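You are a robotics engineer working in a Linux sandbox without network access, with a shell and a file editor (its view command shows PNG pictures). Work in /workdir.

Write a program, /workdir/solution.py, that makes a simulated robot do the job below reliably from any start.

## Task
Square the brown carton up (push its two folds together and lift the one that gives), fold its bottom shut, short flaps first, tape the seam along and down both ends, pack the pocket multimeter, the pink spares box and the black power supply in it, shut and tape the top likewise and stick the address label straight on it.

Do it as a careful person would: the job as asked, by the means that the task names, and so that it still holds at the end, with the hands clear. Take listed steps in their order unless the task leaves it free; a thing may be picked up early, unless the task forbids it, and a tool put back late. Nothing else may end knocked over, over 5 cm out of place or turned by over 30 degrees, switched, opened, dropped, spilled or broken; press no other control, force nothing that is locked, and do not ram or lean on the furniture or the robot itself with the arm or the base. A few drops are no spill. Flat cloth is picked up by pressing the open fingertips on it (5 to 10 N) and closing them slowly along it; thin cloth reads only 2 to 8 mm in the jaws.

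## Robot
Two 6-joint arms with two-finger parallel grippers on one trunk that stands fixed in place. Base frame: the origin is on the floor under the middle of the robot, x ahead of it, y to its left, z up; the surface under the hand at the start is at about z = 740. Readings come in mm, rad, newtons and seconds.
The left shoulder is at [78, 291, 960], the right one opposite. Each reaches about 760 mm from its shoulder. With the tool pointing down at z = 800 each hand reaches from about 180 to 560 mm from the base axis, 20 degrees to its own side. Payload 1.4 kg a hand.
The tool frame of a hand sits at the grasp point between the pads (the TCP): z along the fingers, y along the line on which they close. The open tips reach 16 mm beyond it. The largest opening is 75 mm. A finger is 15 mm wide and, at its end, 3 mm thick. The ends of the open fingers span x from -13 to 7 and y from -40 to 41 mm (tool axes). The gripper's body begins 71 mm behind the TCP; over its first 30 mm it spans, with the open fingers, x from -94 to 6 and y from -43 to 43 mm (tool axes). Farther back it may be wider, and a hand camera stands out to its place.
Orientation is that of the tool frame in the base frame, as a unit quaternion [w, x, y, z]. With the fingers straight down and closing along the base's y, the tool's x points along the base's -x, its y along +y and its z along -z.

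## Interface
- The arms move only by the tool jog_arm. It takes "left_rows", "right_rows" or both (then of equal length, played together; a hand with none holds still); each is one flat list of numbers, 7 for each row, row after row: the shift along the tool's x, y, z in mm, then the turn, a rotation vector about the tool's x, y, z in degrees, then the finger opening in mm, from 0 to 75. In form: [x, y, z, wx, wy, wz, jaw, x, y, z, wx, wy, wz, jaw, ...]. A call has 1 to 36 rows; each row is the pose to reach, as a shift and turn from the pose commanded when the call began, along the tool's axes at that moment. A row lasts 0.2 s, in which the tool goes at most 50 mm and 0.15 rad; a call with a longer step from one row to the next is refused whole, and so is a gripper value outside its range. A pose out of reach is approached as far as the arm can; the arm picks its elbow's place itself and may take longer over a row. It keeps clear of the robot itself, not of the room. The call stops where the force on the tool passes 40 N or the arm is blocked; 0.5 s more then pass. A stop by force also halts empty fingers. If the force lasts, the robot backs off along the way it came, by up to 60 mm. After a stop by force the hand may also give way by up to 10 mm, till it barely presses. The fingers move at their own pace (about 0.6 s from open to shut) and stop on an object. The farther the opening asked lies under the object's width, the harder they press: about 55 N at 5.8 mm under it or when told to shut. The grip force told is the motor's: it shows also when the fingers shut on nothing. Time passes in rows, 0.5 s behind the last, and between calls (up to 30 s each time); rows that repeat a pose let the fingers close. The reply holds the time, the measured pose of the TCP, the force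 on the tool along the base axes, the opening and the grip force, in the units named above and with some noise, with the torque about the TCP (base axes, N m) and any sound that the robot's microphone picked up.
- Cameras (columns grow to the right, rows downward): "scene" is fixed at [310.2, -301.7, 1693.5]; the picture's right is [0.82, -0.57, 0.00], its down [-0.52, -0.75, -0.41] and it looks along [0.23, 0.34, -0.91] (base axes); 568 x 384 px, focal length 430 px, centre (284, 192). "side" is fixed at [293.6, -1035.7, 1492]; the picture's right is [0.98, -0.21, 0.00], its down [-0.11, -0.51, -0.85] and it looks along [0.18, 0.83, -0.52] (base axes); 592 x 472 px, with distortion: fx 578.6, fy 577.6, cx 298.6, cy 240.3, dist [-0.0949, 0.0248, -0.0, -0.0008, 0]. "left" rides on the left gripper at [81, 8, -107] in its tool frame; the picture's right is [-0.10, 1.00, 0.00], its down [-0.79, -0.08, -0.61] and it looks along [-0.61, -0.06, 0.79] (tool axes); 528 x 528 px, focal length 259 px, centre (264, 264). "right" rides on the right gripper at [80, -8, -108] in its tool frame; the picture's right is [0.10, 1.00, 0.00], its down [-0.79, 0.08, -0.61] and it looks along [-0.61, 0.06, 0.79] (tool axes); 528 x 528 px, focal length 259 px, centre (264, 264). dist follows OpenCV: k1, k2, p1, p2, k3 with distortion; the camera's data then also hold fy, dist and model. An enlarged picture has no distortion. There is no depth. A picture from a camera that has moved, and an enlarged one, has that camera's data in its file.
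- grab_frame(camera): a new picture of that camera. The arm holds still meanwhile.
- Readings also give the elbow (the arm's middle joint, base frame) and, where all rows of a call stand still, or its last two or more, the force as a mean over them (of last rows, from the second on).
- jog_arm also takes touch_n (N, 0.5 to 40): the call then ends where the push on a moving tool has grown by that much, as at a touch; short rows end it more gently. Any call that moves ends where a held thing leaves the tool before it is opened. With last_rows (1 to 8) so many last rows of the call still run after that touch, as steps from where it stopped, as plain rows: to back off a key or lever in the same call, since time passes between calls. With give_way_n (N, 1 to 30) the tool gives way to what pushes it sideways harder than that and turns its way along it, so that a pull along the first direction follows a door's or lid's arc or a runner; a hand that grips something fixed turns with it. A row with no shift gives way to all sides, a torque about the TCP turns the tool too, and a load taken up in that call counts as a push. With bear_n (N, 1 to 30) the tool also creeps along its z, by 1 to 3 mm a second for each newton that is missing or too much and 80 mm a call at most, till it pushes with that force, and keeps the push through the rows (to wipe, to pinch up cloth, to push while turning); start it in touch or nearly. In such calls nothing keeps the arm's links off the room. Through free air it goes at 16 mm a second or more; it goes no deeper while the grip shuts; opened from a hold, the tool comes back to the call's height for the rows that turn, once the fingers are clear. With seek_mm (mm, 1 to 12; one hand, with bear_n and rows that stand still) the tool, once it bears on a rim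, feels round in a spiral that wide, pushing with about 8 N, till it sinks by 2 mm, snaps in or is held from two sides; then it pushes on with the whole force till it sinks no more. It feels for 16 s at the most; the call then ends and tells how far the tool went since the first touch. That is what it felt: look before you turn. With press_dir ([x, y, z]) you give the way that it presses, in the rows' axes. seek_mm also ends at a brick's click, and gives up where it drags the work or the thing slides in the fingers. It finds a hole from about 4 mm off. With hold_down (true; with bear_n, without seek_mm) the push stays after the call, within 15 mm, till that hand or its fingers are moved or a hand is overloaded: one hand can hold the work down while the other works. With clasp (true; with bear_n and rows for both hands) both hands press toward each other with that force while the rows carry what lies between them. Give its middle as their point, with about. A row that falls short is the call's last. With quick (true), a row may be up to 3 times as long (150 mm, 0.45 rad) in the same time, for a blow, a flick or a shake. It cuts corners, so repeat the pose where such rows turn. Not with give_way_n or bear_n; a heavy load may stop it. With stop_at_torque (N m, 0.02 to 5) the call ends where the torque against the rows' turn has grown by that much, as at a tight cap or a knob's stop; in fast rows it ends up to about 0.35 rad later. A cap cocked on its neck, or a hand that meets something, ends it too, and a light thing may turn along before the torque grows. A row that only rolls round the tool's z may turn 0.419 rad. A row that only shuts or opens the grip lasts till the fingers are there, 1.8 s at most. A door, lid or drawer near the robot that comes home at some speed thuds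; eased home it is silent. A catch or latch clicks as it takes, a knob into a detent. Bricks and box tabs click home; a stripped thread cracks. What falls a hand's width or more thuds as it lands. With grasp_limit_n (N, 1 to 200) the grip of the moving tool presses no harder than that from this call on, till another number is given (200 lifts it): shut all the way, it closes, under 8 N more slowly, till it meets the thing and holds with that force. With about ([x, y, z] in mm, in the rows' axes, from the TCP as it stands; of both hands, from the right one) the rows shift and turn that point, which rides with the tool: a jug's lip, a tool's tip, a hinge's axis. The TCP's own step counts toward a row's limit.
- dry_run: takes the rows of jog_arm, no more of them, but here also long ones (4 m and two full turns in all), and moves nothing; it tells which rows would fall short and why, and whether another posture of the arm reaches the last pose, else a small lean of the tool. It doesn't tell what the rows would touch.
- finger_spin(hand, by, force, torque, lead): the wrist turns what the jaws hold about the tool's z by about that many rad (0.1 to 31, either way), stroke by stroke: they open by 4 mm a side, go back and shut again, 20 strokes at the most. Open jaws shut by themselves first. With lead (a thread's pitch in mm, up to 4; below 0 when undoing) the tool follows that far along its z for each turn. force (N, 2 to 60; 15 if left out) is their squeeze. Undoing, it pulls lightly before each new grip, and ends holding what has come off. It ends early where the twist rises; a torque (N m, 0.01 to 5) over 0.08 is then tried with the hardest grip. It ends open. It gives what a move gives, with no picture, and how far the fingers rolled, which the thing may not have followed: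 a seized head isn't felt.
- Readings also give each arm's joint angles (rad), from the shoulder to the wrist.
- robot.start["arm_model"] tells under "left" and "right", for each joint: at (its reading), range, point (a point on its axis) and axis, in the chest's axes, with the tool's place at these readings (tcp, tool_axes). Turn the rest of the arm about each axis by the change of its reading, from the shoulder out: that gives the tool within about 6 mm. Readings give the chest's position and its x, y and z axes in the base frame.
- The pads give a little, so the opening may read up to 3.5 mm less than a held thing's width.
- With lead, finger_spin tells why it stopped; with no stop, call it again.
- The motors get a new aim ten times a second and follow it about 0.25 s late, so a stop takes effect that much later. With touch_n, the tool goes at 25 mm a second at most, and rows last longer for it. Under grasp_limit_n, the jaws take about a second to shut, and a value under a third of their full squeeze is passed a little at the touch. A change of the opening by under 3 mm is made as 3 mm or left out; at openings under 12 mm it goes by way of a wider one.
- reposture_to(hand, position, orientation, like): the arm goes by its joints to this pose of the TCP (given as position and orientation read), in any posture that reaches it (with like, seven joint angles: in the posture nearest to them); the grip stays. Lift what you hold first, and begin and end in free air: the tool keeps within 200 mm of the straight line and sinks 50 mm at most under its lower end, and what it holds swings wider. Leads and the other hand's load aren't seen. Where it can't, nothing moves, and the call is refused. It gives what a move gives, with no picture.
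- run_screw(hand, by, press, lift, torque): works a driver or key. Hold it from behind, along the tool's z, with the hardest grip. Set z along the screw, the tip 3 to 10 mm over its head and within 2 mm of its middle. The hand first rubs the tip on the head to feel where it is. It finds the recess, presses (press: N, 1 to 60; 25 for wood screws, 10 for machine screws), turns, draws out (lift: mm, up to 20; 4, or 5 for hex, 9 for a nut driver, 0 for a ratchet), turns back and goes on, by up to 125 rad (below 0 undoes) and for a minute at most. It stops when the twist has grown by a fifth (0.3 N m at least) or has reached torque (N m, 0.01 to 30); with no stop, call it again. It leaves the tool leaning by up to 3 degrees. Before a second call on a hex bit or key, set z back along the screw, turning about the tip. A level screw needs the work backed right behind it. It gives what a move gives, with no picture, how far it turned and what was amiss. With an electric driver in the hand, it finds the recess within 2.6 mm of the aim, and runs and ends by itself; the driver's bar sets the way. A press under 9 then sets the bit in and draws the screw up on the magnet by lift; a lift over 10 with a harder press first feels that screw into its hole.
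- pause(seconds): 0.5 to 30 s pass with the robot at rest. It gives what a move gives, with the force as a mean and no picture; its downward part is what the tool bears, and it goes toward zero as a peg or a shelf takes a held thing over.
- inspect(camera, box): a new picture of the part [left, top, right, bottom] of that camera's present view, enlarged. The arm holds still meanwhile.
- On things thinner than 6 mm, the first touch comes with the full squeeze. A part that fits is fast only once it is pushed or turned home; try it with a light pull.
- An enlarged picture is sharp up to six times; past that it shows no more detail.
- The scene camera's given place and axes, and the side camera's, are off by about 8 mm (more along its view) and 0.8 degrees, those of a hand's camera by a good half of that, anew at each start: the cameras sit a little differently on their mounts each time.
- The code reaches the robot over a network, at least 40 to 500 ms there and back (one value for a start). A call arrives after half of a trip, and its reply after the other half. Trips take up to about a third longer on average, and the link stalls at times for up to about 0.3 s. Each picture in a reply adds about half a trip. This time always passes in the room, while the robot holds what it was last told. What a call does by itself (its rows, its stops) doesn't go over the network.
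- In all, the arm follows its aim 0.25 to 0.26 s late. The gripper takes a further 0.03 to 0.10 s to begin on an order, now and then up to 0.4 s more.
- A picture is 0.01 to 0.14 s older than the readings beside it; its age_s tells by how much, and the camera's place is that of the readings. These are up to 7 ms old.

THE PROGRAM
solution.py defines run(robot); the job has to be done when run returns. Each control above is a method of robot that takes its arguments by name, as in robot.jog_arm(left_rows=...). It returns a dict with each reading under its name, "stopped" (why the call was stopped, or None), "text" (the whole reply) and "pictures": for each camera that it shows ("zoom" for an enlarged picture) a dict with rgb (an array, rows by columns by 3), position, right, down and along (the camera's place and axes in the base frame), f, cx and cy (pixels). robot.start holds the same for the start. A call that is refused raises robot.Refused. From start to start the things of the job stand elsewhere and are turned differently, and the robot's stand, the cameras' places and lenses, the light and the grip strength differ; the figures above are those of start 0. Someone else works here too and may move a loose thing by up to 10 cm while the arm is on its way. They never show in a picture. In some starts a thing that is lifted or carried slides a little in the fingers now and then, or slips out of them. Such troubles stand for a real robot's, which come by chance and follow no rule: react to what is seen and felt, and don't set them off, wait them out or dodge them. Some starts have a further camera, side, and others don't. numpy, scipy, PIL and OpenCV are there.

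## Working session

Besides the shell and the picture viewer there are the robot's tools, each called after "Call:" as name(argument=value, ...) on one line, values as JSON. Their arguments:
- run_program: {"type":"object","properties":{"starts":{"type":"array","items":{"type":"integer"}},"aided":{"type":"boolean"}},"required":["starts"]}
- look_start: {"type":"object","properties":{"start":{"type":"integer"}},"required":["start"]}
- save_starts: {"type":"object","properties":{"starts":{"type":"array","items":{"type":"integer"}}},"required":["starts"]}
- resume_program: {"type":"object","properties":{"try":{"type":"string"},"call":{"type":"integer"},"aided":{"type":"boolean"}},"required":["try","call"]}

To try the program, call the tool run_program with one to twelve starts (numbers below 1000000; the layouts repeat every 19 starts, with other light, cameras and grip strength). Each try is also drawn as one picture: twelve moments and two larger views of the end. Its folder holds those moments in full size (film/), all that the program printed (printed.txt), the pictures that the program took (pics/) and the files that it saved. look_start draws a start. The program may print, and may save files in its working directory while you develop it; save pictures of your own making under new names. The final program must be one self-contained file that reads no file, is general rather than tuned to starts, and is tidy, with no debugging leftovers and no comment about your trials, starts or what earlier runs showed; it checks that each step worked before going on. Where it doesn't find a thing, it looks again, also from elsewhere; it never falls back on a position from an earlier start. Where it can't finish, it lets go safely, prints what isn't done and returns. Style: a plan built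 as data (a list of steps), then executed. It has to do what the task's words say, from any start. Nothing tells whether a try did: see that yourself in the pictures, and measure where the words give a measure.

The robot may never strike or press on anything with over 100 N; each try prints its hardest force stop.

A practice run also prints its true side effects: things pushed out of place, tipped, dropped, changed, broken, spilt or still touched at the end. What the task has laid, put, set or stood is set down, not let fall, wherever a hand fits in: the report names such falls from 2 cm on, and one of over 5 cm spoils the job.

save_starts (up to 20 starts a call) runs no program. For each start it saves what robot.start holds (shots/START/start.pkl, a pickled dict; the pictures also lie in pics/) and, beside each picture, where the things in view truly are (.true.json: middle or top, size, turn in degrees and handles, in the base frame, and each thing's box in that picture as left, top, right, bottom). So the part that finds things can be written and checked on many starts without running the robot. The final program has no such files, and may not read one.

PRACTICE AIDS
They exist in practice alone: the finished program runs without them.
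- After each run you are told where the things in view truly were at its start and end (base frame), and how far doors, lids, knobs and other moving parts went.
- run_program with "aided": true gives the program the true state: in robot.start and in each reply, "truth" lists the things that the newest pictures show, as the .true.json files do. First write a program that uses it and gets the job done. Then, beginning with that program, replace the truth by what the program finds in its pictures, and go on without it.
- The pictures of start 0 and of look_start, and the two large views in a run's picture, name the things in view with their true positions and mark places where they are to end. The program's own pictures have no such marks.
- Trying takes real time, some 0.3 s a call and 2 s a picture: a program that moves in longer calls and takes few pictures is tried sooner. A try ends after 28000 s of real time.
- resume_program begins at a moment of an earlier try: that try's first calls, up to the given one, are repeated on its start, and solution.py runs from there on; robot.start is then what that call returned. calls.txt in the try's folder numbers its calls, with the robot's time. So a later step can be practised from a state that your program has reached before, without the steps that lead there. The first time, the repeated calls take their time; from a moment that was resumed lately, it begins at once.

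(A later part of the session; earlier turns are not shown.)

```bash
cd /workdir; cat src/look.py src/plan.py
```

```text
EYE = Pose((81, 0, -107), rot((0, -1, 0), 20))
SURVEY = {"left": [(300, 200), (480, 240), (620, 150), (340, 0), (560, 20), (420, -150), (640, -130)],
          "right": [(430, -590), (600, -520), (300, -330), (640, -300), (400, -130), (640, -100), (500, 60)]}
UNKNOWN = [block(ORIGIN, (150, 1100), (-900, 900), (TABLE, TABLE + 90)),
           block(ORIGIN, (615, 1100), (-900, 900), (TABLE, TABLE + 280))]


def viewpoints(hand, target, distance, dice, slant=(0, 50), toward=(0, 360), count=10):
    """Free poses from which the hand's camera looks at a target; slant and toward are ranges for the line of sight."""
    poses = []
    for _ in range(600):
        lean = dice.uniform(*slant)
        sight = heading(dice.uniform(*toward)) * sin(lean) - UP * cos(lean)
        eye = Pose(target - sight * distance * dice.uniform(0.8, 1.2), frame(sight, x=heading(dice.uniform(0, 360)) + UP * 0.3))
        pose = eye @ EYE.inv() @ hand.tool
        if hand.reach(pose) > 0.25 and hand.room(pose, 75) > 25:
            poses.append(pose)
            if len(poses) == count:
                break
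    return poses


def survey_poses(hand, dice):
    """Poses that show all of the hand's side of the table, with the joints as differently bent as can be, in a short round."""
    chosen = [hand.goal]
    for x, y in SURVEY[hand.side] * 2:
        bent = np.array([hand.joints(p) for p in chosen])
        novelty = lambda pose: np.min(np.linalg.norm((bent - hand.joints(pose)) * vec(1.3, 1, 1, 1, 1, 0.5), axis=1))
        chosen += sorted(viewpoints(hand, vec(x, y, TABLE), 380, dice, count=6), key=novelty)[-1:]
    route = [chosen.pop(0)]
    while chosen:
        chosen.sort(key=lambda pose: norm((hand.joints(pose) - hand.joints(route[-1])) * SWEEP))
        route.append(chosen.pop(0))
    return route[1:]


class Job:
    """The robot, and what is known about the things on the table."""

    def __init__(self, rig):
        self.rig, self.left, self.right = rig, rig.left, rig.right
        self.places, self.box, self.dice, self.attempt = {}, None, np.random.default_rng(1), 0
        self.edge = self.brink = self.work = self.kept_free = self.gun_home = None
        self.doubted, self.taped, self.packed = set(), set(), set()
        self.tidy = self.labelled = False

    def know(self, name, place):
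        self.places[name], self.rig.world[name] = place, [b.at(place) for b in BODIES[name]]

    def know_carton(self, box):
        self.box, self.rig.world["carton"] = box, box.boxes()
        self.rig.world.pop(FLAT, None)
        self.doubted.discard(FLAT)

    def hold(self, hand, name, grip):
        """The hand has a thing in its fingers; grip is the TCP in the thing's axes."""
        self.rig.world.pop(name, None)
        hand.held, hand.carried = name, carried_along(grip.inv(), HOLDS[name].balls)
        hand.use(grip.inv() @ HOLDS[name].point, HOLDS[name].load)

    def still_holds(self, hand):
        return hand.width > HOLDS[hand.held].width - 10

    def see_held(self, hand):
        """Find how the thing lies in the fingers now, and go by that if it has slid."""
        if not self.still_holds(hand):
            raise Trouble(f"the {hand.held} has slipped out of the fingers")
        grip = HOLDS[hand.held].point @ hand.tool.inv()
        sighting = locate_held(self.snapshot(hand.side, bare=True), CLOSE_LOOKS[hand.held], hand.pose @ hand.tool.inv(), grip)
        note("held", sighting.edges * 100, (sighting.found.inv() @ grip).p, np.degrees(rotvec(sighting.found.R.T @ grip.R))[1])
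        if sighting.sure and max(grip.gap(sighting.found)) > 4:
            self.hold(hand, hand.held, sighting.found)

    def snapshot(self, side, bare=False):
        rig, hand = self.rig, self.rig.hands[side]
        picture = rig.robot.grab_frame(camera=side)["pictures"][side]
        balls = np.vstack([arm_balls(h.side, h.pose @ h.tool.inv(), h.width, None if bare else h.carried) for h in rig.hands.values()])
        return View(picture, side, hand.read, hand.pose @ hand.tool.inv(), hand.flaws.slip, balls)

    def step_back(self, side, target, distance, slant=(15, 50), toward=(0, 360)):
        """Bring a hand's camera to a near-by place from which the other arm does not hide the target."""
        hand, other = self.rig.hands[side], self.right if side == "left" else self.left

        def cost(pose):
            sight = string_of_balls(target, (pose @ hand.tool.inv() @ EYE).p, 40)
            return norm((hand.joints(pose) - hand.joints(hand.goal)) * SWEEP) - 8 * min(apart(sight, other.balls()), 30)

        poses = viewpoints(hand, target, distance, self.dice, slant, toward)
        if poses:
            self.rig.travel(side, min(poses, key=cost))

    def glances(self, target, distance, sides, afresh):
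        """Views of a target and how widely to search them: from where the hands are, then from farther and farther off."""
        if not afresh:
            yield [self.snapshot(side) for side in sides], 120, 30
        for factor, reach, turn in ((1, 120, 30), (1.1, 160, 60), (1.3, 260, 180)):
            for side in sides:
                self.step_back(side, target, distance * factor)
            yield [self.snapshot(side) for side in sides], reach, turn

    def see(self, name, *sides, afresh=False):
        """Find a thing anew; returns how far it is from where it was thought to be."""
        old, others = self.places[name], self.rig.things(name, "table")
        for views, reach, turn in self.glances(self.rig.world[name][0].pose.p, 380 if name == FLAT else 300, sides, afresh):
            sighting = locate(views, LOOKS[name], old, reach, turn, others)
            if sighting.sure:
                self.know(name, sighting.found)
                self.doubted.discard(name)
                return norm(np.multiply(old.gap(sighting.found), (1, 2)))
        raise Trouble(f"the {name} is not to be seen")

    def see_carton(self, *sides, afresh=False, or_else=(), trust=1.0):
        """Find the opened carton anew, as it is thought to be or else in one of the other given ways."""
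        old, others = self.box, self.rig.things("carton", "table")
        for views, reach, turn in self.glances(old.place.p + UP * 110, 370, sides, afresh):
            sighting = max((locate_carton(views, box, reach, min(turn, 90), others, trust) for box in (old, *or_else)),
                           key=lambda s: s.merit)
            if sighting.sure and sighting.edges > 0.33:
                self.know_carton(sighting.found)
                return norm(np.multiply(old.pose.gap(self.box.pose), (1, 2)))
        raise Trouble("the carton is not to be seen")

    def in_place(self):
        """Whether the carton stands where the hands can work on it."""
        work, place = self.work[self.box.rim], self.box.place
        nearer = (work @ vec(-310, 0, 0) - place @ vec(-310, 0, 0))[0] if self.box.rim == ON_BOTTOM and len(self.taped) < 2 else 0
        return self.box.stands and max(np.divide(work.gap(place), (28, 10))) < 1 and nearer < 13

    def follow_carton(self, *sides):
        moved = self.see_carton(*sides)
        if moved > 10 and not self.in_place():
            raise Trouble("the carton has been moved")
        return moved

    def approach(self, keys_for, see):
        """Bring the hands to the first of some keys, look again from there, and follow if the thing has moved."""
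        moved = math.inf
        for _ in range(5):
            keys = keys_for()
            sides = [side for side in SIDES if side in keys[0]]
            for side in sides:
                self.rig.travel(side, keys[0][side], keys[0].get(side + "_jaw", 0))
            if moved < 10:
                return keys
            moved = see(*sides)
        raise Trouble("the thing does not stay in its place")


def survey(job):
    """Look the table over from many sides, learn from that how the arms differ from their readings, and find the things."""
    rig, views = job.rig, []
    rig.world["unknown"] = UNKNOWN
    park(job, *SIDES)
    for side in SIDES:
        for pose in survey_poses(rig.hands[side], job.dice):
            rig.travel(side, pose, 75)
            views.append(job.snapshot(side))
        park(job, side)
    flaws = calibrate(views)

    def find(name):
        for view in views:
            view.pose = view.place(flaws[view.side])
        x, y, *reach = ZONES[name]
        sighting = locate(views, LOOKS[name], level((x, y, TABLE), -90), reach, 90 if name in (*ITEMS, LEAFLET) else 180)
        if not sighting.sure:
            raise Trouble(f"the {name} is not to be seen")
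        return sighting.found

    flat = find(FLAT)
    shape = lambda x: LOOKS[FLAT].at(flat @ level(x[:3], x[3]))
    (_, _, rise, _), _ = refine(best_views(views, shape(np.zeros(4)), 16), shape, np.zeros(4), (5, 5, 5, 1))
    for side, hand in rig.hands.items():
        flaws[side].base = flaws[side].base - UP * rise
        hand.flaws = flaws[side]
        hand.goal = hand.pose
    for name in LOOKS:
        job.know(name, find(name))
    (job.edge, job.brink), job.gun_home = table_edges(views), job.places[GUN]
    del rig.world["unknown"]
def shut(job, rim):
    """How far one end of the carton is shut: 0 open, 1 short flaps in, 2 far flap bent, 3 long flaps in, 4 taped."""
    folded = job.box.folded
    if rim in job.taped:
        return 4
    if folded["far"] > 12:
        return 3 if min(folded["near"], folded["far"]) > 36 else 2
    return int(min(folded["left"], folded["right"]) > 70)


Step = collections.namedtuple("Step", "name action done")


def shutting(end, rim):
    steps = ((f"fold the {end}'s short flaps", fold_short_flaps), (f"bend the {end}'s far flap over them", tuck_far_flap),
             (f"fold the {end}'s long flaps", fold_long_flaps), (f"tape the {end}", tape))
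    return [Step(name, action, lambda job, k=k: shut(job, rim) > k) for k, (name, action) in enumerate(steps)]


def packing(name):
    return Step(f"pack the {name}", lambda job: pack(job, name), lambda job: name in job.packed)


PLAN = [Step("look the table over", survey, lambda job: job.edge is not None),
        Step("share the table out", share_out_table, lambda job: job.work),
        Step("lay the tape gun ready", lay_gun_ready, lambda job: job.box or gun_is_ready(job, job.places[GUN])),
        Step("make room", make_room, lambda job: job.tidy),
        Step("square the carton up", square_up, lambda job: job.box),
        Step("stand the carton up", stand_up, lambda job: job.box.stands),
        Step("slide the carton to the work place", slide_carton, Job.in_place),
        *shutting("bottom", ON_FLAPS),
        Step("turn the carton over", turn_over, lambda job: job.box.rim == ON_BOTTOM),
        *map(packing, ITEMS),
        *shutting("top", ON_BOTTOM),
        Step("put the tape gun back", return_gun, gun_is_back),
        Step("stick the label on", stick_label, lambda job: job.labelled)]


def free_hands(job):
    """Stop pushing, set down what is still in the fingers, and park the hands."""
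    rig = job.rig
    rig.let_go(*SIDES)
    for side, hand in rig.hands.items():
        if hand.held and not job.still_holds(hand):
            name, place = hand.held, release(job, hand, 0)
            job.know(name, level((*place.p[:2], TABLE), bearing(job.places[name].R[:, 0])))
            job.doubted.add(name)
        if not hand.held:
            hand.use(TIP)
            opening = min(hand.width + 14, 75) if hand.width > hand.jaw + 1.5 else hand.jaw
            rig.go({side + "_jaw": opening, "rows": 3}, {side: hand.goal @ Pose((0, 0, -25))}, speed=60)
    for side in sorted(SIDES, key=lambda side: -rig.hands[side].goal.p[2]):
        if not rig.hands[side].held:
            park(job, side)
    for side, hand in rig.hands.items():
        if hand.held:
            put_down(job, hand, job.places[hand.held])
            park(job, side)


def take_stock(job):
    """Look afresh at all that may have changed."""
    if job.box:
        box = job.box
        ways = [Carton(box.place, box.rim), lying(box.place, box.rim), lying(box.place @ level((0, 0, 0), 180), box.rim)]
        job.see_carton(*SIDES, afresh=True, or_else=ways, trust=0.3)
    for name in sorted(job.doubted):
        job.see(name, *SIDES, afresh=True)


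def carry_out(job, steps):
    """Always do the first step that is not done; after trouble, clear up and take stock first. Returns the steps left."""
    tries, upset = collections.Counter(), False
    while step := next((step for step in steps if not step.done(job)), None):
        tries[step] += 1
        if tries[step] > 6:
            return steps[steps.index(step):]
        job.attempt = tries[step] - 1
        try:
            if upset:
                free_hands(job)
                take_stock(job)
                tries[step], upset = tries[step] - 1, False
            else:
                step.action(job)
                done(job, step)
        except (Trouble, job.rig.robot.Refused) as trouble:
            print(f"{step.name}: {trouble}")
            failed(job, step, trouble)
            upset = True
    return []


def run(robot):
    job = Job(Rig(robot))
    left = carry_out(job, PLAN)
    with contextlib.suppress(Trouble, robot.Refused):
        free_hands(job)
    print("Not done: " + "; ".join(step.name for step in left) if left else "The job is done.")
```

```bash
cd /workdir; sed -n 1,330p src/steps.py
```

```text
def pointing(p, toward, lean):
    """Fingers that lean from straight down toward a level direction, with the camera behind them."""
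    return Pose(p, frame(toward * sin(lean) - UP * cos(lean), x=-toward * cos(lean) - UP * sin(lean)))


def outward(side, p):
    return unit((p - shoulder(side)) * vec(1, 1, 0))


def upright_as_can_be(hand, p, rise=100):
    poses = [pointing(p, outward(hand.side, p), lean) for lean in range(0, 70, 5)]
    return next((g for g in poses if min(hand.reach(g), hand.reach(g + UP * rise)) > 0.35), poses[-1])


def slack(key):
    """The same key without any push."""
    return {k: v * 0 if k.endswith("_push") else v for k, v in key.items()}


def park(job, *sides):
    for side in sides:
        hand, place = job.rig.hands[side], vec(300, 380 if side == "left" else -480, 1010)
        if norm(hand.goal.p - place) > 5:
            job.rig.travel(side, upright_as_can_be(hand, place, 0))


def raised(key, height):
    return {side: key[side] + UP * height for side in SIDES if side in key}


def fence(x, y, z, radius):
    return np.vstack([string_of_balls(a, b, radius, 22) for a, b in loop(rectangle(x, y, z))])


def fold_tips(place):
    """The closed fingertips of both hands, on the table beside the two folds of the flat carton."""
    return {"left": place @ Pose((-123, 0, 0), frame((sin(35), 0, -cos(35)), x=(0, -1, 0)) @ rot((0, 1, 0), -20)),
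            "right": place @ Pose((274, -5, 0), frame((-sin(20), 0, -cos(20)), x=(0, -1, 0)) @ rot((0, 1, 0), -12))}


FLAT_RIM = fence(370, 248, 8, 2) + (75, 0, 0, 0)
FLAT_ROOM = np.vstack([FLAT_RIM] + [carried_along(tip @ TIP.inv(), hand_balls(side, 0)) for side, tip in fold_tips(ORIGIN).items()])
WORK_ROOM = np.vstack([fence(LONG, WIDE + 25, 20, 35), string_of_balls((-250, -10, 75), (220, -10, 75), 60)])


def flat_place(job, *but):
    """Where the flat carton is handy to both arms, with room for the hands at its folds and a free way there."""
    now, others = job.places[FLAT], job.rig.things(FLAT, "table", *but)
    spots = [level((x, y, TABLE), yaw) for x in range(int(max(340, job.edge + 75)), 500, 15)
             for y in range(-260, -60, 12) for yaw in range(-110, -60, 10)]

    def merit(spot):
        tips = fold_tips(spot)
        reach = min(job.left.reach(tips["left"] + spot.R @ vec(85, 0, 173)), *(job.right.reach(tips["right"] + UP * h) for h in (0, 90)))
        handy = -abs(spot.p[0] - 400) / 12 - abs(spot.p[1] + 140) / 20 - abs(bearing(spot.R[:, 0]) + 85) / 6
        return min(clearance(carried_along(spot, FLAT_ROOM), others), 20) + 100 * min(reach, 0.3) + handy + 4 * (spot is now)

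    at_first = min(clearance(carried_along(now, FLAT_RIM), others), 8)
    free = lambda spot: all(clearance(carried_along(now.toward(spot, k / 5), FLAT_RIM), others) > at_first - 6 for k in range(1, 5))
    return next(filter(free, sorted(spots + [now], key=merit, reverse=True)))


def share_out_table(job):
    """Choose where the carton is to be worked on, askew, so that both hands get at its ends, and what has to stay free for that.
    On its bottom it is lower, and has to be turned farther for the hand with the gun to keep clear of the robot's stand."""
    fixed = job.rig.things(*ITEMS, FLAT, GUN, "table")
    spots = [level((x, y, TABLE), -50) for x in range(int(max(405, job.edge + 110)), 520, 10) for y in range(-260, -100, 10)]
    first = max(spots, key=lambda s: min(clearance(carried_along(s, WORK_ROOM), fixed), 10) - norm(s.p[:2] - (415, -165)) / 6)
    x = max(first.p[0], 425)
    job.work = {ON_FLAPS: first, ON_BOTTOM: level((x, first.p[1], TABLE), min(-50, (x - 465) / 4 - 50))}
    now, flat = job.places[FLAT], flat_place(job, *ITEMS)
    job.kept_free = np.vstack([*(carried_along(place, WORK_ROOM) for place in job.work.values()),
                               carried_along(first, fence(LONG, 2 * FLAP + HIGH, 20, 20)),
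                               carried_along(flat, FLAT_ROOM + (0, 0, 0, 15)), carried_along(now.toward(flat, 0.5), FLAT_RIM)])


def grip_room(hand, name, tcp):
    """How comfortably (1: just enough) the hand gets to this grip on a thing and up from it."""
    poses = [p @ hand.tool for p in (tcp, tcp + UP * 80)]
    room = min(hand.reach(p) for p in poses) / 0.15
    return room if room < 1 else min([room] + [hand.room(p, HOLDS[name].opening, but=(name, "table"), alone=True) / 8 for p in poses])


def pick_up(job, hand, name, grip):
    rig, side, hold = job.rig, hand.side, HOLDS[name]

    def keys():
        tcp = job.places[name] @ grip
        if grip_room(hand, name, tcp) < 0.5:
            raise Trouble(f"the {name} has been moved")
        return [{side: tcp + UP * h, side + "_jaw": hold.opening, "speed": v} for h, v in ((80, 100), (40, 100), (0, 25))]

    park(job, "right" if side == "left" else "left")
    hand.use(ORIGIN)
    _, above, down = job.approach(keys, functools.partial(job.see, name))
    job.doubted.add(name)
    rig.move(above, rest=0)
    rig.move(down, touch_n=15)
    rig.grip(side, 0, grasp_limit_n=hold.force)
    note("took", name, hand.width)
    if abs(hand.width - hold.width) > 8:
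        raise Trouble(f"the {name} is not in the fingers")
    job.hold(hand, name, grip)
    rig.move({side: hand.goal + UP * 70}, speed=90)
    job.see_held(hand)


def release(job, hand, opening):
    """Open the fingers where they are; the thing stays behind."""
    place = hand.pose @ HOLDS[hand.held].point.inv()
    hand.held = hand.carried = None
    hand.use(ORIGIN)
    job.rig.go({hand.side: hand.goal}, {hand.side + "_jaw": opening, "rows": 4}, rest=0)
    return place


def put_down(job, hand, place):
    rig, name = job.rig, hand.held
    rest = place @ HOLDS[name].point
    park(job, "right" if hand is job.left else "left")
    rig.travel(hand.side, rest + UP * 70)
    job.see_held(hand)
    rig.move({hand.side: rest + UP * 50}, {hand.side: rest + UP * 15}, {hand.side: rest, "speed": 35}, speed=100)
    release(job, hand, HOLDS[name].opening)
    rig.move({hand.side: hand.goal + UP * 80}, speed=100)
    hand.use(TIP)
    job.know(name, place)
    job.see(name, hand.side)


def shift(job, name, ways, spots, *tests):
    """Move a thing to the first of some places that passes a test, the first test if can be, by a roomy way (hand, grip) to hold it.
    Tells whether there was such a place."""
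    others, holds = job.rig.things(name, "table"), HOLDS[name].balls
    spots = [s for s in spots if clearance(carried_along(s, holds), others) > 20]
    ways = [(grip_room(hand, name, job.places[name] @ grip), hand, grip) for hand, grip in ways]
    for least, most in ((1.5, math.inf), (1.0, 1.5), (0.6, 1.0)):
        fair = [(hand, grip) for room, hand, grip in ways if least < room <= most]
        fair = fair[::1 + len(fair) // 20]
        for good, spot in itertools.product(tests, spots if fair else ()):
            if any(hand.reach(spot @ grip @ hand.tool) > 0.2 for hand, grip in fair) and good(spot):
                for hand, grip in fair:
                    if grip_room(hand, name, spot @ grip) > 1.3:
                        pick_up(job, hand, name, grip)
                        put_down(job, hand, spot)
                        return True
    return False


def spots_near(job, name, ys, yaws):
    """Places on the table, the nearest to where a thing is first."""
    now = job.places[name]
    spots = [level((x, y, TABLE), yaw) for x in range(int(job.edge) + 60, 660, 25) for y in range(*ys, 25) for yaw in yaws]
    return sorted(spots, key=lambda s: norm(s.p - now.p) + abs(wrap(bearing(s.R[:, 0]) - bearing(now.R[:, 0]))) / 2)


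def aside(job, name, place):
    return clearance(job.kept_free, [b.at(place) for b in BODIES[name]])


def item_grip(name, lean, along=0, tilt=0, turn=0):
    """The TCP in an item's axes, with the fingertips just clear of the table."""
    height = 5 + 16 * cos(lean) + 8 * sin(abs(lean)) + (ITEMS[name][1] / 2 + 10) * sin(abs(tilt))
    axes = rot((1, 0, 0), tilt) @ frame((sin(lean), 0, -cos(lean)), x=(-1, 0, 0))
    return level((0, 0, 0), turn) @ Pose((along, -16 * axes[1, 2], height), axes)


def item_ways(job, name, tilts, leans, alongs=(0,)):
    return [(hand, item_grip(name, lean, along, tilt, turn)) for along in alongs for tilt in tilts for lean in leans
            for turn in (0, 180) for hand in (job.left, job.right)]


def shift_item(job, name, *tests):
    ways = item_ways(job, name, (0, 6, -6, 12, -12), (0, 15, -15, 30, -30, 45, -45, 58, -58), (0, 22, -22))
    return shift(job, name, ways, spots_near(job, name, (-440, int(job.brink) - 50), range(0, 360, 20)), *tests)


def make_room(job):
    """Move the items aside that lie in the way of the work and, if that can be done, those that the carton would be in the way of."""
    carton = Carton(job.work[ON_BOTTOM], ON_BOTTOM).boxes()

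    def fine(name, ways, margin, place):
        return aside(job, name, place) > margin and any(
            grip_room(hand, name, place @ grip) > 1.4 + margin / 30 and clearance(hand.balls(place @ grip @ hand.tool, 75), carton) > 12
            for hand, grip in ways)

    for name in sorted(ITEMS, key=lambda name: abs(job.places[name].p[0] - 450)):
        upright, packing = item_ways(job, name, (0,), (0, 20, -20, 40, -40)), [(job.right, g) for g in packing_grips(name)]
        if not fine(name, item_ways(job, name, (0, 12, -12), range(-45, 46, 15)), 0, job.places[name]):
            tests = [functools.partial(fine, name, ways, margin) for ways, margin in ((packing, 15), (upright, 15), (upright, 4))]
            if not shift_item(job, name, *tests) and aside(job, name, job.places[name]) < -10:
                raise Trouble(f"there is no other place for the {name}")
    job.tidy = True


def handle_grip(lean=10, camera=1, tilt=0):
    """The TCP in the gun's axes; for taping, the camera is on the side of its nose."""
    return Pose(HANDLE, rot((1, 0, 0), tilt) @ frame((sin(lean), 0, -cos(lean)), x=(camera, 0, 0)))


def shift_gun(job, spots, good):
    ways = [(job.right, handle_grip(lean, -1, tilt)) for tilt in (0, 6, -6, 12, -12) for lean in (10, 20, 30, 40, 50)]
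    if not shift(job, GUN, ways, spots, good):
        raise Trouble("the tape gun is out of reach")


def gun_is_ready(job, place, margin=0):
    return grip_room(job.right, GUN, place @ handle_grip()) > 1 + margin / 20 and aside(job, GUN, place) > margin


def lay_gun_ready(job):
    """Turn the gun so that the right hand can take it the way it has to for taping."""
    if not gun_is_ready(job, job.places[GUN]):
        shift_gun(job, spots_near(job, GUN, (-640, -350), range(0, 100, 10)), lambda spot: gun_is_ready(job, spot, 15))


def gun_is_back(job):
    return max(np.divide(job.places[GUN].gap(job.gun_home), (32, 15))) < 1


def return_gun(job):
    shift_gun(job, [job.gun_home + vec(x, y, 0) for x, y in ((0, 0), (-15, 0), (0, -15), (0, 15), (-20, 15), (-20, -15))], bool)


def slide_flat_carton(job):
    rig = job.rig

    def tips(place):
        return {hand.side: upright_as_can_be(hand, place @ vec(x, 0, 10)) for hand, x in ((job.left, -55), (job.right, 190))}

    if flat_place(job) is job.places[FLAT]:
        return
    _, on = job.approach(lambda: [raised(tips(job.places[FLAT]), 110), tips(job.places[FLAT])], functools.partial(job.see, FLAT))
    start, end = job.places[FLAT], flat_place(job)
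    job.doubted.add(FLAT)
    rig.move(raised(on, 15), {**raised(on, -5), "speed": 40}, speed=120)
    for part in (0, 0.5, 1, 1):
        key = tips(start.toward(end, part))
        key = {s: Pose((*key[s].p[:2], rig.hands[s].pose.p[2]), key[s].R) for s in SIDES}
        rig.move({**key, "left_push": -UP * 4, "right_push": -UP * 4}, speed=60, rest=1)
        for hand in rig.hands.values() if part else ():
            hand.trim(UP)
    note("drag")
    rig.let_go(*SIDES)
    rig.move(raised(key, 110), speed=120)
    job.know(FLAT, end)
    job.see(FLAT, *SIDES)


def square_up(job):
    """Push the two folds together, lift the right one as it gives, and bend on so far that the carton springs back square."""
    rig, left, right = job.rig, job.left, job.right
    slide_flat_carton(job)
    _, tips = job.approach(lambda: [raised(fold_tips(job.places[FLAT]), h) for h in (90, 0)], functools.partial(job.see, FLAT))
    job.doubted.add(FLAT)
    place, height = job.places[FLAT], 9.5 + (0, 2, -2)[job.attempt % 3]
    u = place.R[:, 0]
    rig.move(raised(tips, 20), {**raised(tips, -4), "speed": 30}, speed=120)
    note("table", left.pose.p[2], right.pose.p[2])
    tips = {s: Pose((*tips[s].p[:2], rig.hands[s].pose.p[2]), tips[s].R) for s in SIDES}
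    rig.move({"left": tips["left"], "left_push": -UP * 3, "right": tips["right"] + UP * (height + 3.5)}, {"right": tips["right"] + UP * height}, speed=30)
    right.trim()
    rig.move({"right": right.goal - u * 32}, speed=30)
    rig.move({**{h.side: Pose(h.pose.p, h.goal.R) for h in (left, right)}, "right_push": -u * 6, "left_push": u * 5 - UP * 3})
    note("between", norm(right.pose.p - left.pose.p), right.pose.p[2] - left.pose.p[2])
    first = {s: Pose(rig.hands[s].pose.p, tips[s].R) for s in SIDES}

    def key(opened, rocked, force):
        """The carton is opened so far, and rocked up by so much about its lower right corner."""
        a = first["left"] + (u * (1 - cos(rocked)) + UP * sin(rocked)) * LONG
        b = first["right"] + (u * (cos(opened - rocked) - cos(2)) + UP * (sin(opened - rocked) - sin(2))) * WIDE
        push = unit(b.p - a.p) * force
        return {"left": a, "right": b, "left_push": push - UP * 3 * (opened < 40), "right_push": -push}

    rig.move(key(2, 0, 10), speed=70)
    span = norm(right.pose.p - left.pose.p)
    for force in (11, 14, 17, 20):
        rig.move(key(30, 0, force), speed=60, rest=3)
        note("open", force)
        gave = norm(right.pose.p - left.pose.p) < span - 7
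        if gave:
            rig.move(key(50, 0, 13), key(65, 0, 10), key(80, 0, 8), key(95, 10, 8), key(110, 25, 8), key(125, 40, 8), key(137, 52, 8), speed=70)
            rig.pause(25)
            note("far")
            rig.move(key(125, 37, 6), key(110, 20, 3), key(95, 5, 1), key(90, 0, 0), speed=70)
            break
    rig.let_go(*SIDES)
    rig.move({"left": left.goal - u * 8 + UP * 40, "right": right.goal + u * 30 + UP * 15}, speed=80)
    if not gave:
        raise Trouble("the fold did not give")
    job.know_carton(lying(place, ON_FLAPS))
    job.see_carton(*SIDES, afresh=True)
    if abs(job.box.skew) > 15:
        raise Trouble("the carton is not square")


def stand_up(job):
    """Pinch the upper long flap of the lying carton and swing the carton onto its lower end, at the work place."""
    rig, hand = job.rig, job.left
    pinch = Pose((-20, CARD / 2, 56), frame((sin(45), 0, -cos(45)), x=(-cos(45), 0, -sin(45))))
    back = Pose((0, 0, -70))

    def keys():
        box = job.box
        flat = box.flap("far") @ pinch
        ways = [(flat.turned(-box.u, tilt), flat.turned(-box.u, tilt, box.pose @ vec(0, -WIDE / 2, 0))) for tilt in (15, 20, 25, 30, 35)]
        entry, tipped = next((w for w in ways if hand.room(w[0] @ back, 45, alone=True) > 15 and hand.reach(w[0]) > 0.3), ways[-1])
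        return [{"left": entry @ back, "left_jaw": 45}, {"left": entry}, {"left": tipped, "left_jaw": 0}]

    park(job, "right")
    hand.use(ORIGIN)
    _, entry, tipped = job.approach(keys, job.see_carton)
    rig.move(entry, speed=80)
    rig.move(tipped, speed=50, rest=5, grasp_limit_n=20)
    note("pinch", hand.width)
    box = job.box
    start, end = box.flap("far"), Carton(job.work[box.rim], box.rim).flap("far")
    middle = start.toward(end, 0.53)
    middle.p[2] = TABLE + math.hypot(box.rim, WIDE) + 14
    del rig.world["carton"]
    rig.move({"left": middle @ pinch}, {"left": end.turned(end.R[:, 0], 15) @ pinch + UP * 45}, {"left": end @ pinch + UP * 15}, speed=80, turn=25)
    rig.move({"left": end @ pinch - UP * 2}, speed=30)
    note("down", hand.width)
    rig.move({"left": end @ pinch}, {"left_jaw": 30, "rows": 3}, {"left": end @ pinch @ Pose((0, 0, -80))}, speed=80)
    hand.use(TIP)
    job.know_carton(Carton(job.work[box.rim], box.rim, box.skew))
    job.see_carton(*SIDES, afresh=True)


# How a hand pushes a flap: the place on it (along and off its crease), the force, the hand's lean and tilt, and its opening.
```

```bash
cd /workdir; sed -n 330,620p src/steps.py
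```

```text
# How a hand pushes a flap: the place on it (along and off its crease), the force, the hand's lean and tilt, and its opening.
Push = collections.namedtuple("Push", "flap along radius force lean tilt jaw", defaults=(0, 0))


def flap_keys(job, pushes, stages):
    """Keys by which the fingertips of both hands follow their flaps from outside; a stage is the two flaps' angles."""
    keys, box = [], job.box
    for stage, gap in [((0, 0), 45), ((0, 0), 12)] + [(stage, 3) for stage in stages]:
        key, angles = {}, {push.flap: max(angle, box.folded[push.flap]) for push, angle in zip(pushes, stage)}
        for side, s, push in zip(SIDES, (1, -1), pushes):
            angle = angles[push.flap]
            face = box.flap(push.flap, angle)
            want = pointing(face @ vec(push.along, CARD + gap, push.radius), box.u * s, min(push.lean, 168 - angle)).turned(box.u, push.tilt)
            key[side] = job.rig.hands[side].ease(want, push.jaw, near=keys[-1][side] if keys else None, carton=box.bent(**angles).boxes())
            key[side + "_push"] = -face.R[:, 1] * push.force * min(1, (angle - box.folded[push.flap]) / 28)
            key[side + "_jaw"] = push.jaw
        keys.append(key)
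    return keys


def fold(job, keys, name):
    """Follow two flaps; give up if they do not yield."""
    for part in (keys[1:4], keys[4:6], keys[6:8], keys[8:]):
        job.rig.move(*part, speed=65, rest=1)
        note("fold")
        if part[-1] is not keys[-1] and max(norm(job.left.miss), norm(job.right.miss)) > 16:
            raise Trouble(f"the {name} flaps are caught")


def fold_short_flaps(job):
    """Both at once, along the carton's longer diagonal to bring it square, and far past flat, as they spring back."""
    rig = job.rig
    stages = [(angle, angle) for angle in (10, 25, 45, 65, 85, 105, 120, 135, 143)]
    keys = job.approach(lambda: flap_keys(job, [Push(name, -1.4 * job.box.skew, 56, 4.0, 33) for name in SIDES], stages), job.follow_carton)
    fold(job, keys, "short")
    rig.pause(12)
    rig.move(*[slack(k) for k in keys[-2:4:-1]], speed=100)
    job.know_carton(Carton(job.box.pose, job.box.rim, left=89, right=88))
    job.see_carton(*SIDES, afresh=True)
    if min(job.box.folded["left"], job.box.folded["right"]) < 70:
        raise Trouble("a short flap still stands up")


def tuck_far_flap(job):
    """The long flaps would catch on short ones that stand proud: keep those down, and bend the far flap over them."""
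    rig = job.rig
    pinch = Pose((-78, CARD / 2, 45), frame((sin(65), 0, -cos(65)), x=(-cos(65), 0, -sin(65))))
    back = Pose((0, 0, -70))

    def keys():
        tips, jaws = pointing(job.box.at(0, -34, -9), job.box.t, 22), job.box.flap("far") @ pinch
        return [{"left": jaws @ back, "left_jaw": 30, "right": tips + UP * 110, "right_jaw": 75},
                {"left": jaws, "right": tips + UP * 35}, {"right": tips, "speed": 40}]

    above, beside, down = job.approach(keys, job.follow_carton)
    bent = lambda angle: job.box.flap("far", angle) @ pinch
    rig.move(beside, down, {"left_jaw": 0, "rows": 5}, speed=80, grasp_limit_n=25)
    note("held", job.left.width)
    rig.move(*[{"left": bent(angle), "left_push": -UP * 3} for angle in (20, 40, 62)], turn=20, rest=15)
    note("tucked")
    rig.move({"left": bent(35), "left_push": UP * 0}, {"left_jaw": 22, "rows": 3}, {"left": bent(35) @ back, "right": above["right"]}, speed=90)
    job.know_carton(job.box.bent(far=30, left=89, right=89))
    job.see_carton(*SIDES, afresh=True)
    if job.box.folded["far"] < 12:
        raise Trouble("the far flap did not bend")


def fold_long_flaps(job):
    """One finger of the left hand lays the far flap flat; the other then backs the far wall while the right hand folds the near flap."""
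    rig, far, near = job.rig, Push("far", -14, 44, 7.6, 48, -22, 62), Push("near", -14, 52, 7.6, 48)
    stages = ((46, 4), (60, 6), (76, 6), (90, 6), (90, 22), (90, 45), (90, 65), (90, 80), (90, 92))
    job.left.use(TIP + vec(0, -far.jaw / 2, 0))
    keys = job.approach(lambda: flap_keys(job, (far, near), stages), job.follow_carton)
    t = job.box.t
    for key in keys[5:]:
        key["left"], key["left_push"] = key["left"] - t * 10 * (key is not keys[5]), -t * (key["right_push"] @ t) - UP * 11
    fold(job, keys, "long")
    rig.pause(10)
    rig.move(*[{"left": a["left"], "right": b["right"], "left_push": UP * 0, "right_push": UP * 0} for a, b in zip(keys[4:1:-1], keys[9:6:-1])],
             raised({"left": keys[2]["left"], "right": keys[7]["right"]}, 25), speed=80)
    job.left.use(TIP)
    job.know_carton(job.box.bent(near=52, far=52))
    job.see_carton(*SIDES, afresh=True)
    if min(job.box.folded["near"], job.box.folded["far"]) < 40:
        raise Trouble("a long flap still stands up")


def hold_flaps(job):
    """Press both long flaps flat with the left hand's open fingers, near the left end."""
    def key(angle, gap, force):
        box = job.box
        _, y, z = box.pose.inv() @ (box.flap("far", angle) @ vec(0, CARD + gap, 56))
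        return {"left": pointing(box.pose @ vec(-70, 0, z), box.u, 45), "left_jaw": 2 * y - 3, "left_push": -UP * force}

    job.approach(lambda: [{**key(44, 8, 0), **raised(key(44, 8, 0), 40)}], job.follow_carton)
    job.rig.move(key(44, 8, 0), key(52, 2, 0), key(64, 2, 6), key(80, 2, 12), key(90, 2, 15), speed=40)
    job.know_carton(job.box.bent(near=90, far=90))


def hold_aside(job, passing):
    """Take the left hand off the seam and let it steady the carton from the far side, clear of the roller's passing poses."""
    rig, box, hand = job.rig, job.box, job.left
    swept, others = np.vstack([job.right.balls(pose) for pose in passing]), rig.things("carton", "table")
    holds = [Pose(box.at(x, 57, CARD), rot(fingers, roll) @ frame(fingers, x=-box.u)) for x in (-80, -55) for roll in (-45, -20, 10)
             for fingers in (unit(box.u * a - box.t * b - UP) for a in (0.6, 0.9, 1.2) for b in (0.7, 1.0))]
    hold = max(holds, key=lambda pose: min(hand.reach(pose) / 0.25, apart(hand.balls(pose, 0), swept) / 15,
                                           clearance(hand.balls(pose, 0), others) / 12))
    rig.move({"left": hand.goal + UP * 8, "left_push": UP * 0}, {"left": hand.goal + UP * 35 - box.u * 15}, speed=60)
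    rig.travel("left", hold + UP * 35, 0)
    rig.move({"left": hold - UP * 3}, {"left_push": -UP * 19}, speed=50)


def roller_at(box, x, z, tilt):
    """The roller's pose in the plane of the seam; at tilt 0 the gun's nose points down, at more toward the carton's left."""
    return Pose(box.at(x, 0, z), frame(-box.t, x=-UP * cos(tilt) - box.u * sin(tilt)))


def tape(job):
    """One strip: up the right end, along the seam and down the left end."""
    rig, gun = job.rig, job.right
    wall, top, leg = LONG / 2 + CARD + 12, CARD + 12, -54

    def key(x, z, tilt, push=(0, 0)):
        return {"right": roller_at(job.box, x, z, tilt), "right_push": job.box.u * push[0] + UP * push[1]}

    def roll(*keys):
        rig.move(*keys, speed=40, rest=1)
        x, y, z = job.box.pose.inv() @ gun.pose.p - UP * job.box.rim
        note("tape", vec(x, y, z))
        return x, z

    lay_gun_ready(job)
    pick_up(job, gun, GUN, handle_grip())
    rig.travel("right", roller_at(job.box, wall + 50, 20, 12))
    hold_flaps(job)
    job.see_held(gun)
    roll(key(wall + 30, leg, 12), key(wall + 8, leg, 12))
    roll(key(wall - 4, leg, 12), key(wall - 4, leg, 12, (-5, 0)))
    roll(key(wall - 4, -16, 12, (-5, 0.7)), key(wall - 4, -5, 12, (-4, 1)))
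    roll(key(wall, 0, 12, (-1, 1)), key(wall - 3, top, 10, (-0.5, 0.5)), key(104, top + 5, 8))
    for _ in range(3):
        if norm(gun.miss) > 4:
            gun.trim()
            roll(key(104, top + 5, 8))
    roll(key(104, top - 2, 8), key(104, top - 2, 8, (0, -8)))
    gun.bias = np.zeros(6)
    roll(key(85, top, 3, (-1.3, -9)))
    roll(key(55, top, -5, (-1.3, -9)), key(10, top, -10, (-1.3, -9)))
    hold_aside(job, [key(*k)["right"] for k in ((15, top, -10), (-45, top, -28), (-90, top, -50), (-wall, top, -58), (-wall, leg, -58))])
    _, on_top = roll(key(-45, top, -28, (-1.5, -9)), key(-90, top, -50, (-1.5, -7)))
    for x in range(-98, -190, -7):
        if roll(key(x, top, -58, (-1.5, -7)))[1] < on_top - 10:
            break
    roll(key(2 - wall, -8, -58), key(2 - wall, -8, -58, (6.5, 0)))
    roll(key(2 - wall, leg, -58, (6.5, 0)))
    roll(key(-wall - 15, leg - 2, -50), key(-wall - 30, leg - 4, -30), key(-wall - 80, leg - 4, -20))
    rig.move({"right": gun.goal + UP * 110}, speed=120)
    rig.move({"left": job.left.goal + UP * 10, "left_push": UP * 0}, {"left": job.left.goal @ Pose((0, 0, -60))}, speed=80)
    put_down(job, gun, job.places[GUN])
    check_tape(job)
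    job.taped.add(job.box.rim)


def check_tape(job):
    """Each hand looks at its end of the carton: there has to be tape all along the seam and down both ends."""
    seen = collections.defaultdict(list)
    for _ in range(3):
        for side, s in zip(SIDES, (-1, 1)):
            job.step_back(side, job.box.at(s * 80), 260, (30, 55), bearing(-s * job.box.u) + vec(-35, 35))
        job.see_carton(*SIDES)
        box = job.box
        parts = {"seam": ([box.at(x, 0, CARD) for x in range(-98, 99, 14)], UP),
                 **{side + " end": ([box.at(s * (LONG / 2 + CARD), 0, z) for z in (-14, -24, -34)], s * box.u) for side, s in zip(SIDES, (-1, 1))}}
        for view, (name, (points, outward)) in itertools.product([job.snapshot(side) for side in SIDES], parts.items()):
            seen[name].append(tape_shows(view, box, np.array(points), outward))
        best = {name: np.fmax.reduce(rows) for name, rows in seen.items()}
        note("orange", *(v * 10 for v in best.values()))
        if all(np.all(v > 0.14) for v in best.values()):
            return
    for name, v in best.items():
        if np.any(v < 0.14):
            raise Trouble(f"there is tape missing on the {name}")


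def clasp_keys(job, stages):
    """Keys for the closed fingertips of both hands at the carton's end walls; a stage is (carton, point on its axis, gap, force)."""
    keys = []
    for box, point, gap, force in stages:
        key = {}
        for side, s in zip(SIDES, (1, -1)):
            want = pointing(point - box.u * s * (LONG / 2 + CARD + max(gap, 2)), box.u * s, 66)
            want = job.rig.hands[side].ease(want, 0, near=keys[-1][side] if keys else None, carton=box.boxes())
            key[side], key[side + "_push"] = want - box.u * s * min(gap - 2, 0), box.u * s * force
        keys.append(key)
    return keys


def slide_carton(job):
    """Clasp the standing carton by its ends and slide it to the work place."""
    stage = lambda box, gap, force: (box, box.at(0, 0, -40), gap, force)
    job.approach(lambda: clasp_keys(job, [stage(job.box, 40, 0)]), job.see_carton)
    box = job.box
    moved = lambda part: box.moved(box.pose.toward(job.work[box.rim], part))
    keys = clasp_keys(job, [stage(box, 15, 0), stage(box, -4, 0), *(stage(moved(k / 4), -4, 6) for k in range(5)),
                            stage(moved(1), 0, 0), stage(moved(1), 30, 0)])
    job.rig.move(*keys[:-2], speed=40, turn=15)
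    for hand in (job.left, job.right):
        hand.trim(moved(1).u)
    job.rig.move(keys[-3], rest=3)
    note("slid")
    job.left.bias = job.right.bias = np.zeros(6)
    job.rig.move(*keys[-2:], speed=60)
    job.know_carton(moved(1))
    job.see_carton(*SIDES, afresh=True)


def turn_over(job):
    """Clasp the carton below its middle and lift it: it swings over between the fingertips, and is set down on its taped end."""
    rig, clasp = job.rig, vec(0, -14, 88)
    job.approach(lambda: clasp_keys(job, [(job.box, job.box.pose @ clasp, 40, 0)]), job.follow_carton)
    box, end = job.box, Carton(job.work[ON_BOTTOM], ON_BOTTOM)
    first, last = box.pose @ clasp, end.pose @ vec(0, -clasp[1], ON_BOTTOM + FLAP - clasp[2])

    def stage(part, ahead, height, gap=-4, force=7):
        turned = box.moved(box.pose.toward(end.pose, part))
        return turned, (first + (last - first) * part + turned.t * ahead) * vec(1, 1, 0) + UP * (TABLE + height), gap, force

    keys = clasp_keys(job, [stage(0, 0, 88, 15, 0), stage(0, 0, 88, -4, 0), stage(0, 0, 88),
                            stage(0.2, -30, 116), stage(0.4, 20, 130), stage(0.7, -20, 150), stage(1, -55, 150),
                            stage(1, -45, 125), stage(1, -20, 108), stage(1, 0, 88), stage(1, 0, 88, 0, 0), stage(1, 0, 90, 30, 0)])
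    rig.move(*keys[:3], speed=40)
    note("clasp")
    for part in (keys[3:4], keys[4:5], keys[5:7], keys[7:8], keys[8:10], keys[10:]):
        rig.move(*part, speed=55, turn=20, rest=3)
        note("roll")
    job.know_carton(end)
    job.see_carton(*SIDES, afresh=True, or_else=[lying(end.place, ON_BOTTOM)])


SLOTS = {"pocket multimeter": dict(x=-10, row=1, lean=-8, along=0),
         "pink spares box": dict(x=54, row=-1, lean=32, along=0),
         "black power supply": dict(x=-32, row=-1, lean=-16, along=20)}


def packing_grips(name):
    return [item_grip(name, SLOTS[name]["lean"], SLOTS[name]["along"], turn=turn) for turn in (0, 180)]


def packing_grip(job, name, place):
    return max(((grip_room(job.right, name, place @ g), g) for g in packing_grips(name)), key=lambda g: g[0])


def pack(job, name):
    """The right hand lays an item on the carton's floor; if need be, the item is first brought to where that hand gets at it."""
    rig, hand, slot = job.rig, job.right, SLOTS[name]
    if packing_grip(job, name, job.places[name])[0] < 1:
        if not shift_item(job, name, *(lambda spot, least=least: packing_grip(job, name, spot)[0] > least for least in (1.8, 1.3))):
            raise Trouble(f"the {name} is out of reach")
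    grip = packing_grip(job, name, job.places[name])[1]
    pick_up(job, hand, name, grip)
    turn = level((0, 0, 0), 0 if grip.R[0, 0] < 0 else 180)
    first, row = math.copysign(16, slot["lean"]), slot["row"] * (WIDE / 2 - ITEMS[name][1] / 2 - 10)

    def key(x, y, z, tilt):
        return {"right": job.box.pose @ Pose((slot["x"] + x - slot["along"], y, 2 * CARD + z), rot((1, 0, 0), tilt)) @ turn}

    job.approach(lambda: [key(first, 0, 200, 10)], job.follow_carton)
    job.see_held(hand)
    way = [key(first, 0, 190, 10), key(first, 0, 70, 4), key(-first / 4, 0, 62, 4), key(0, 0, 42, 0), key(0, row, 40, 14 * slot["row"])]
    for k in way:
        rig.move(k, speed=70)
        note("in")
    rig.move(key(0, row, 6, 14 * slot["row"]), speed=40)
    note("down", hand.width)
    job.see_held(hand)
    back = hand.tool.inv()
    release(job, hand, ITEMS[name][1] + 8)
    rig.move(*[{"right": k["right"] @ back} for k in way[::-1]], speed=90)
    note("out")
    hand.use(TIP)
    job.packed.add(name)
    job.doubted.discard(name)
    job.snapshot("right")


def stick_label(job):
    job.labelled = True
```

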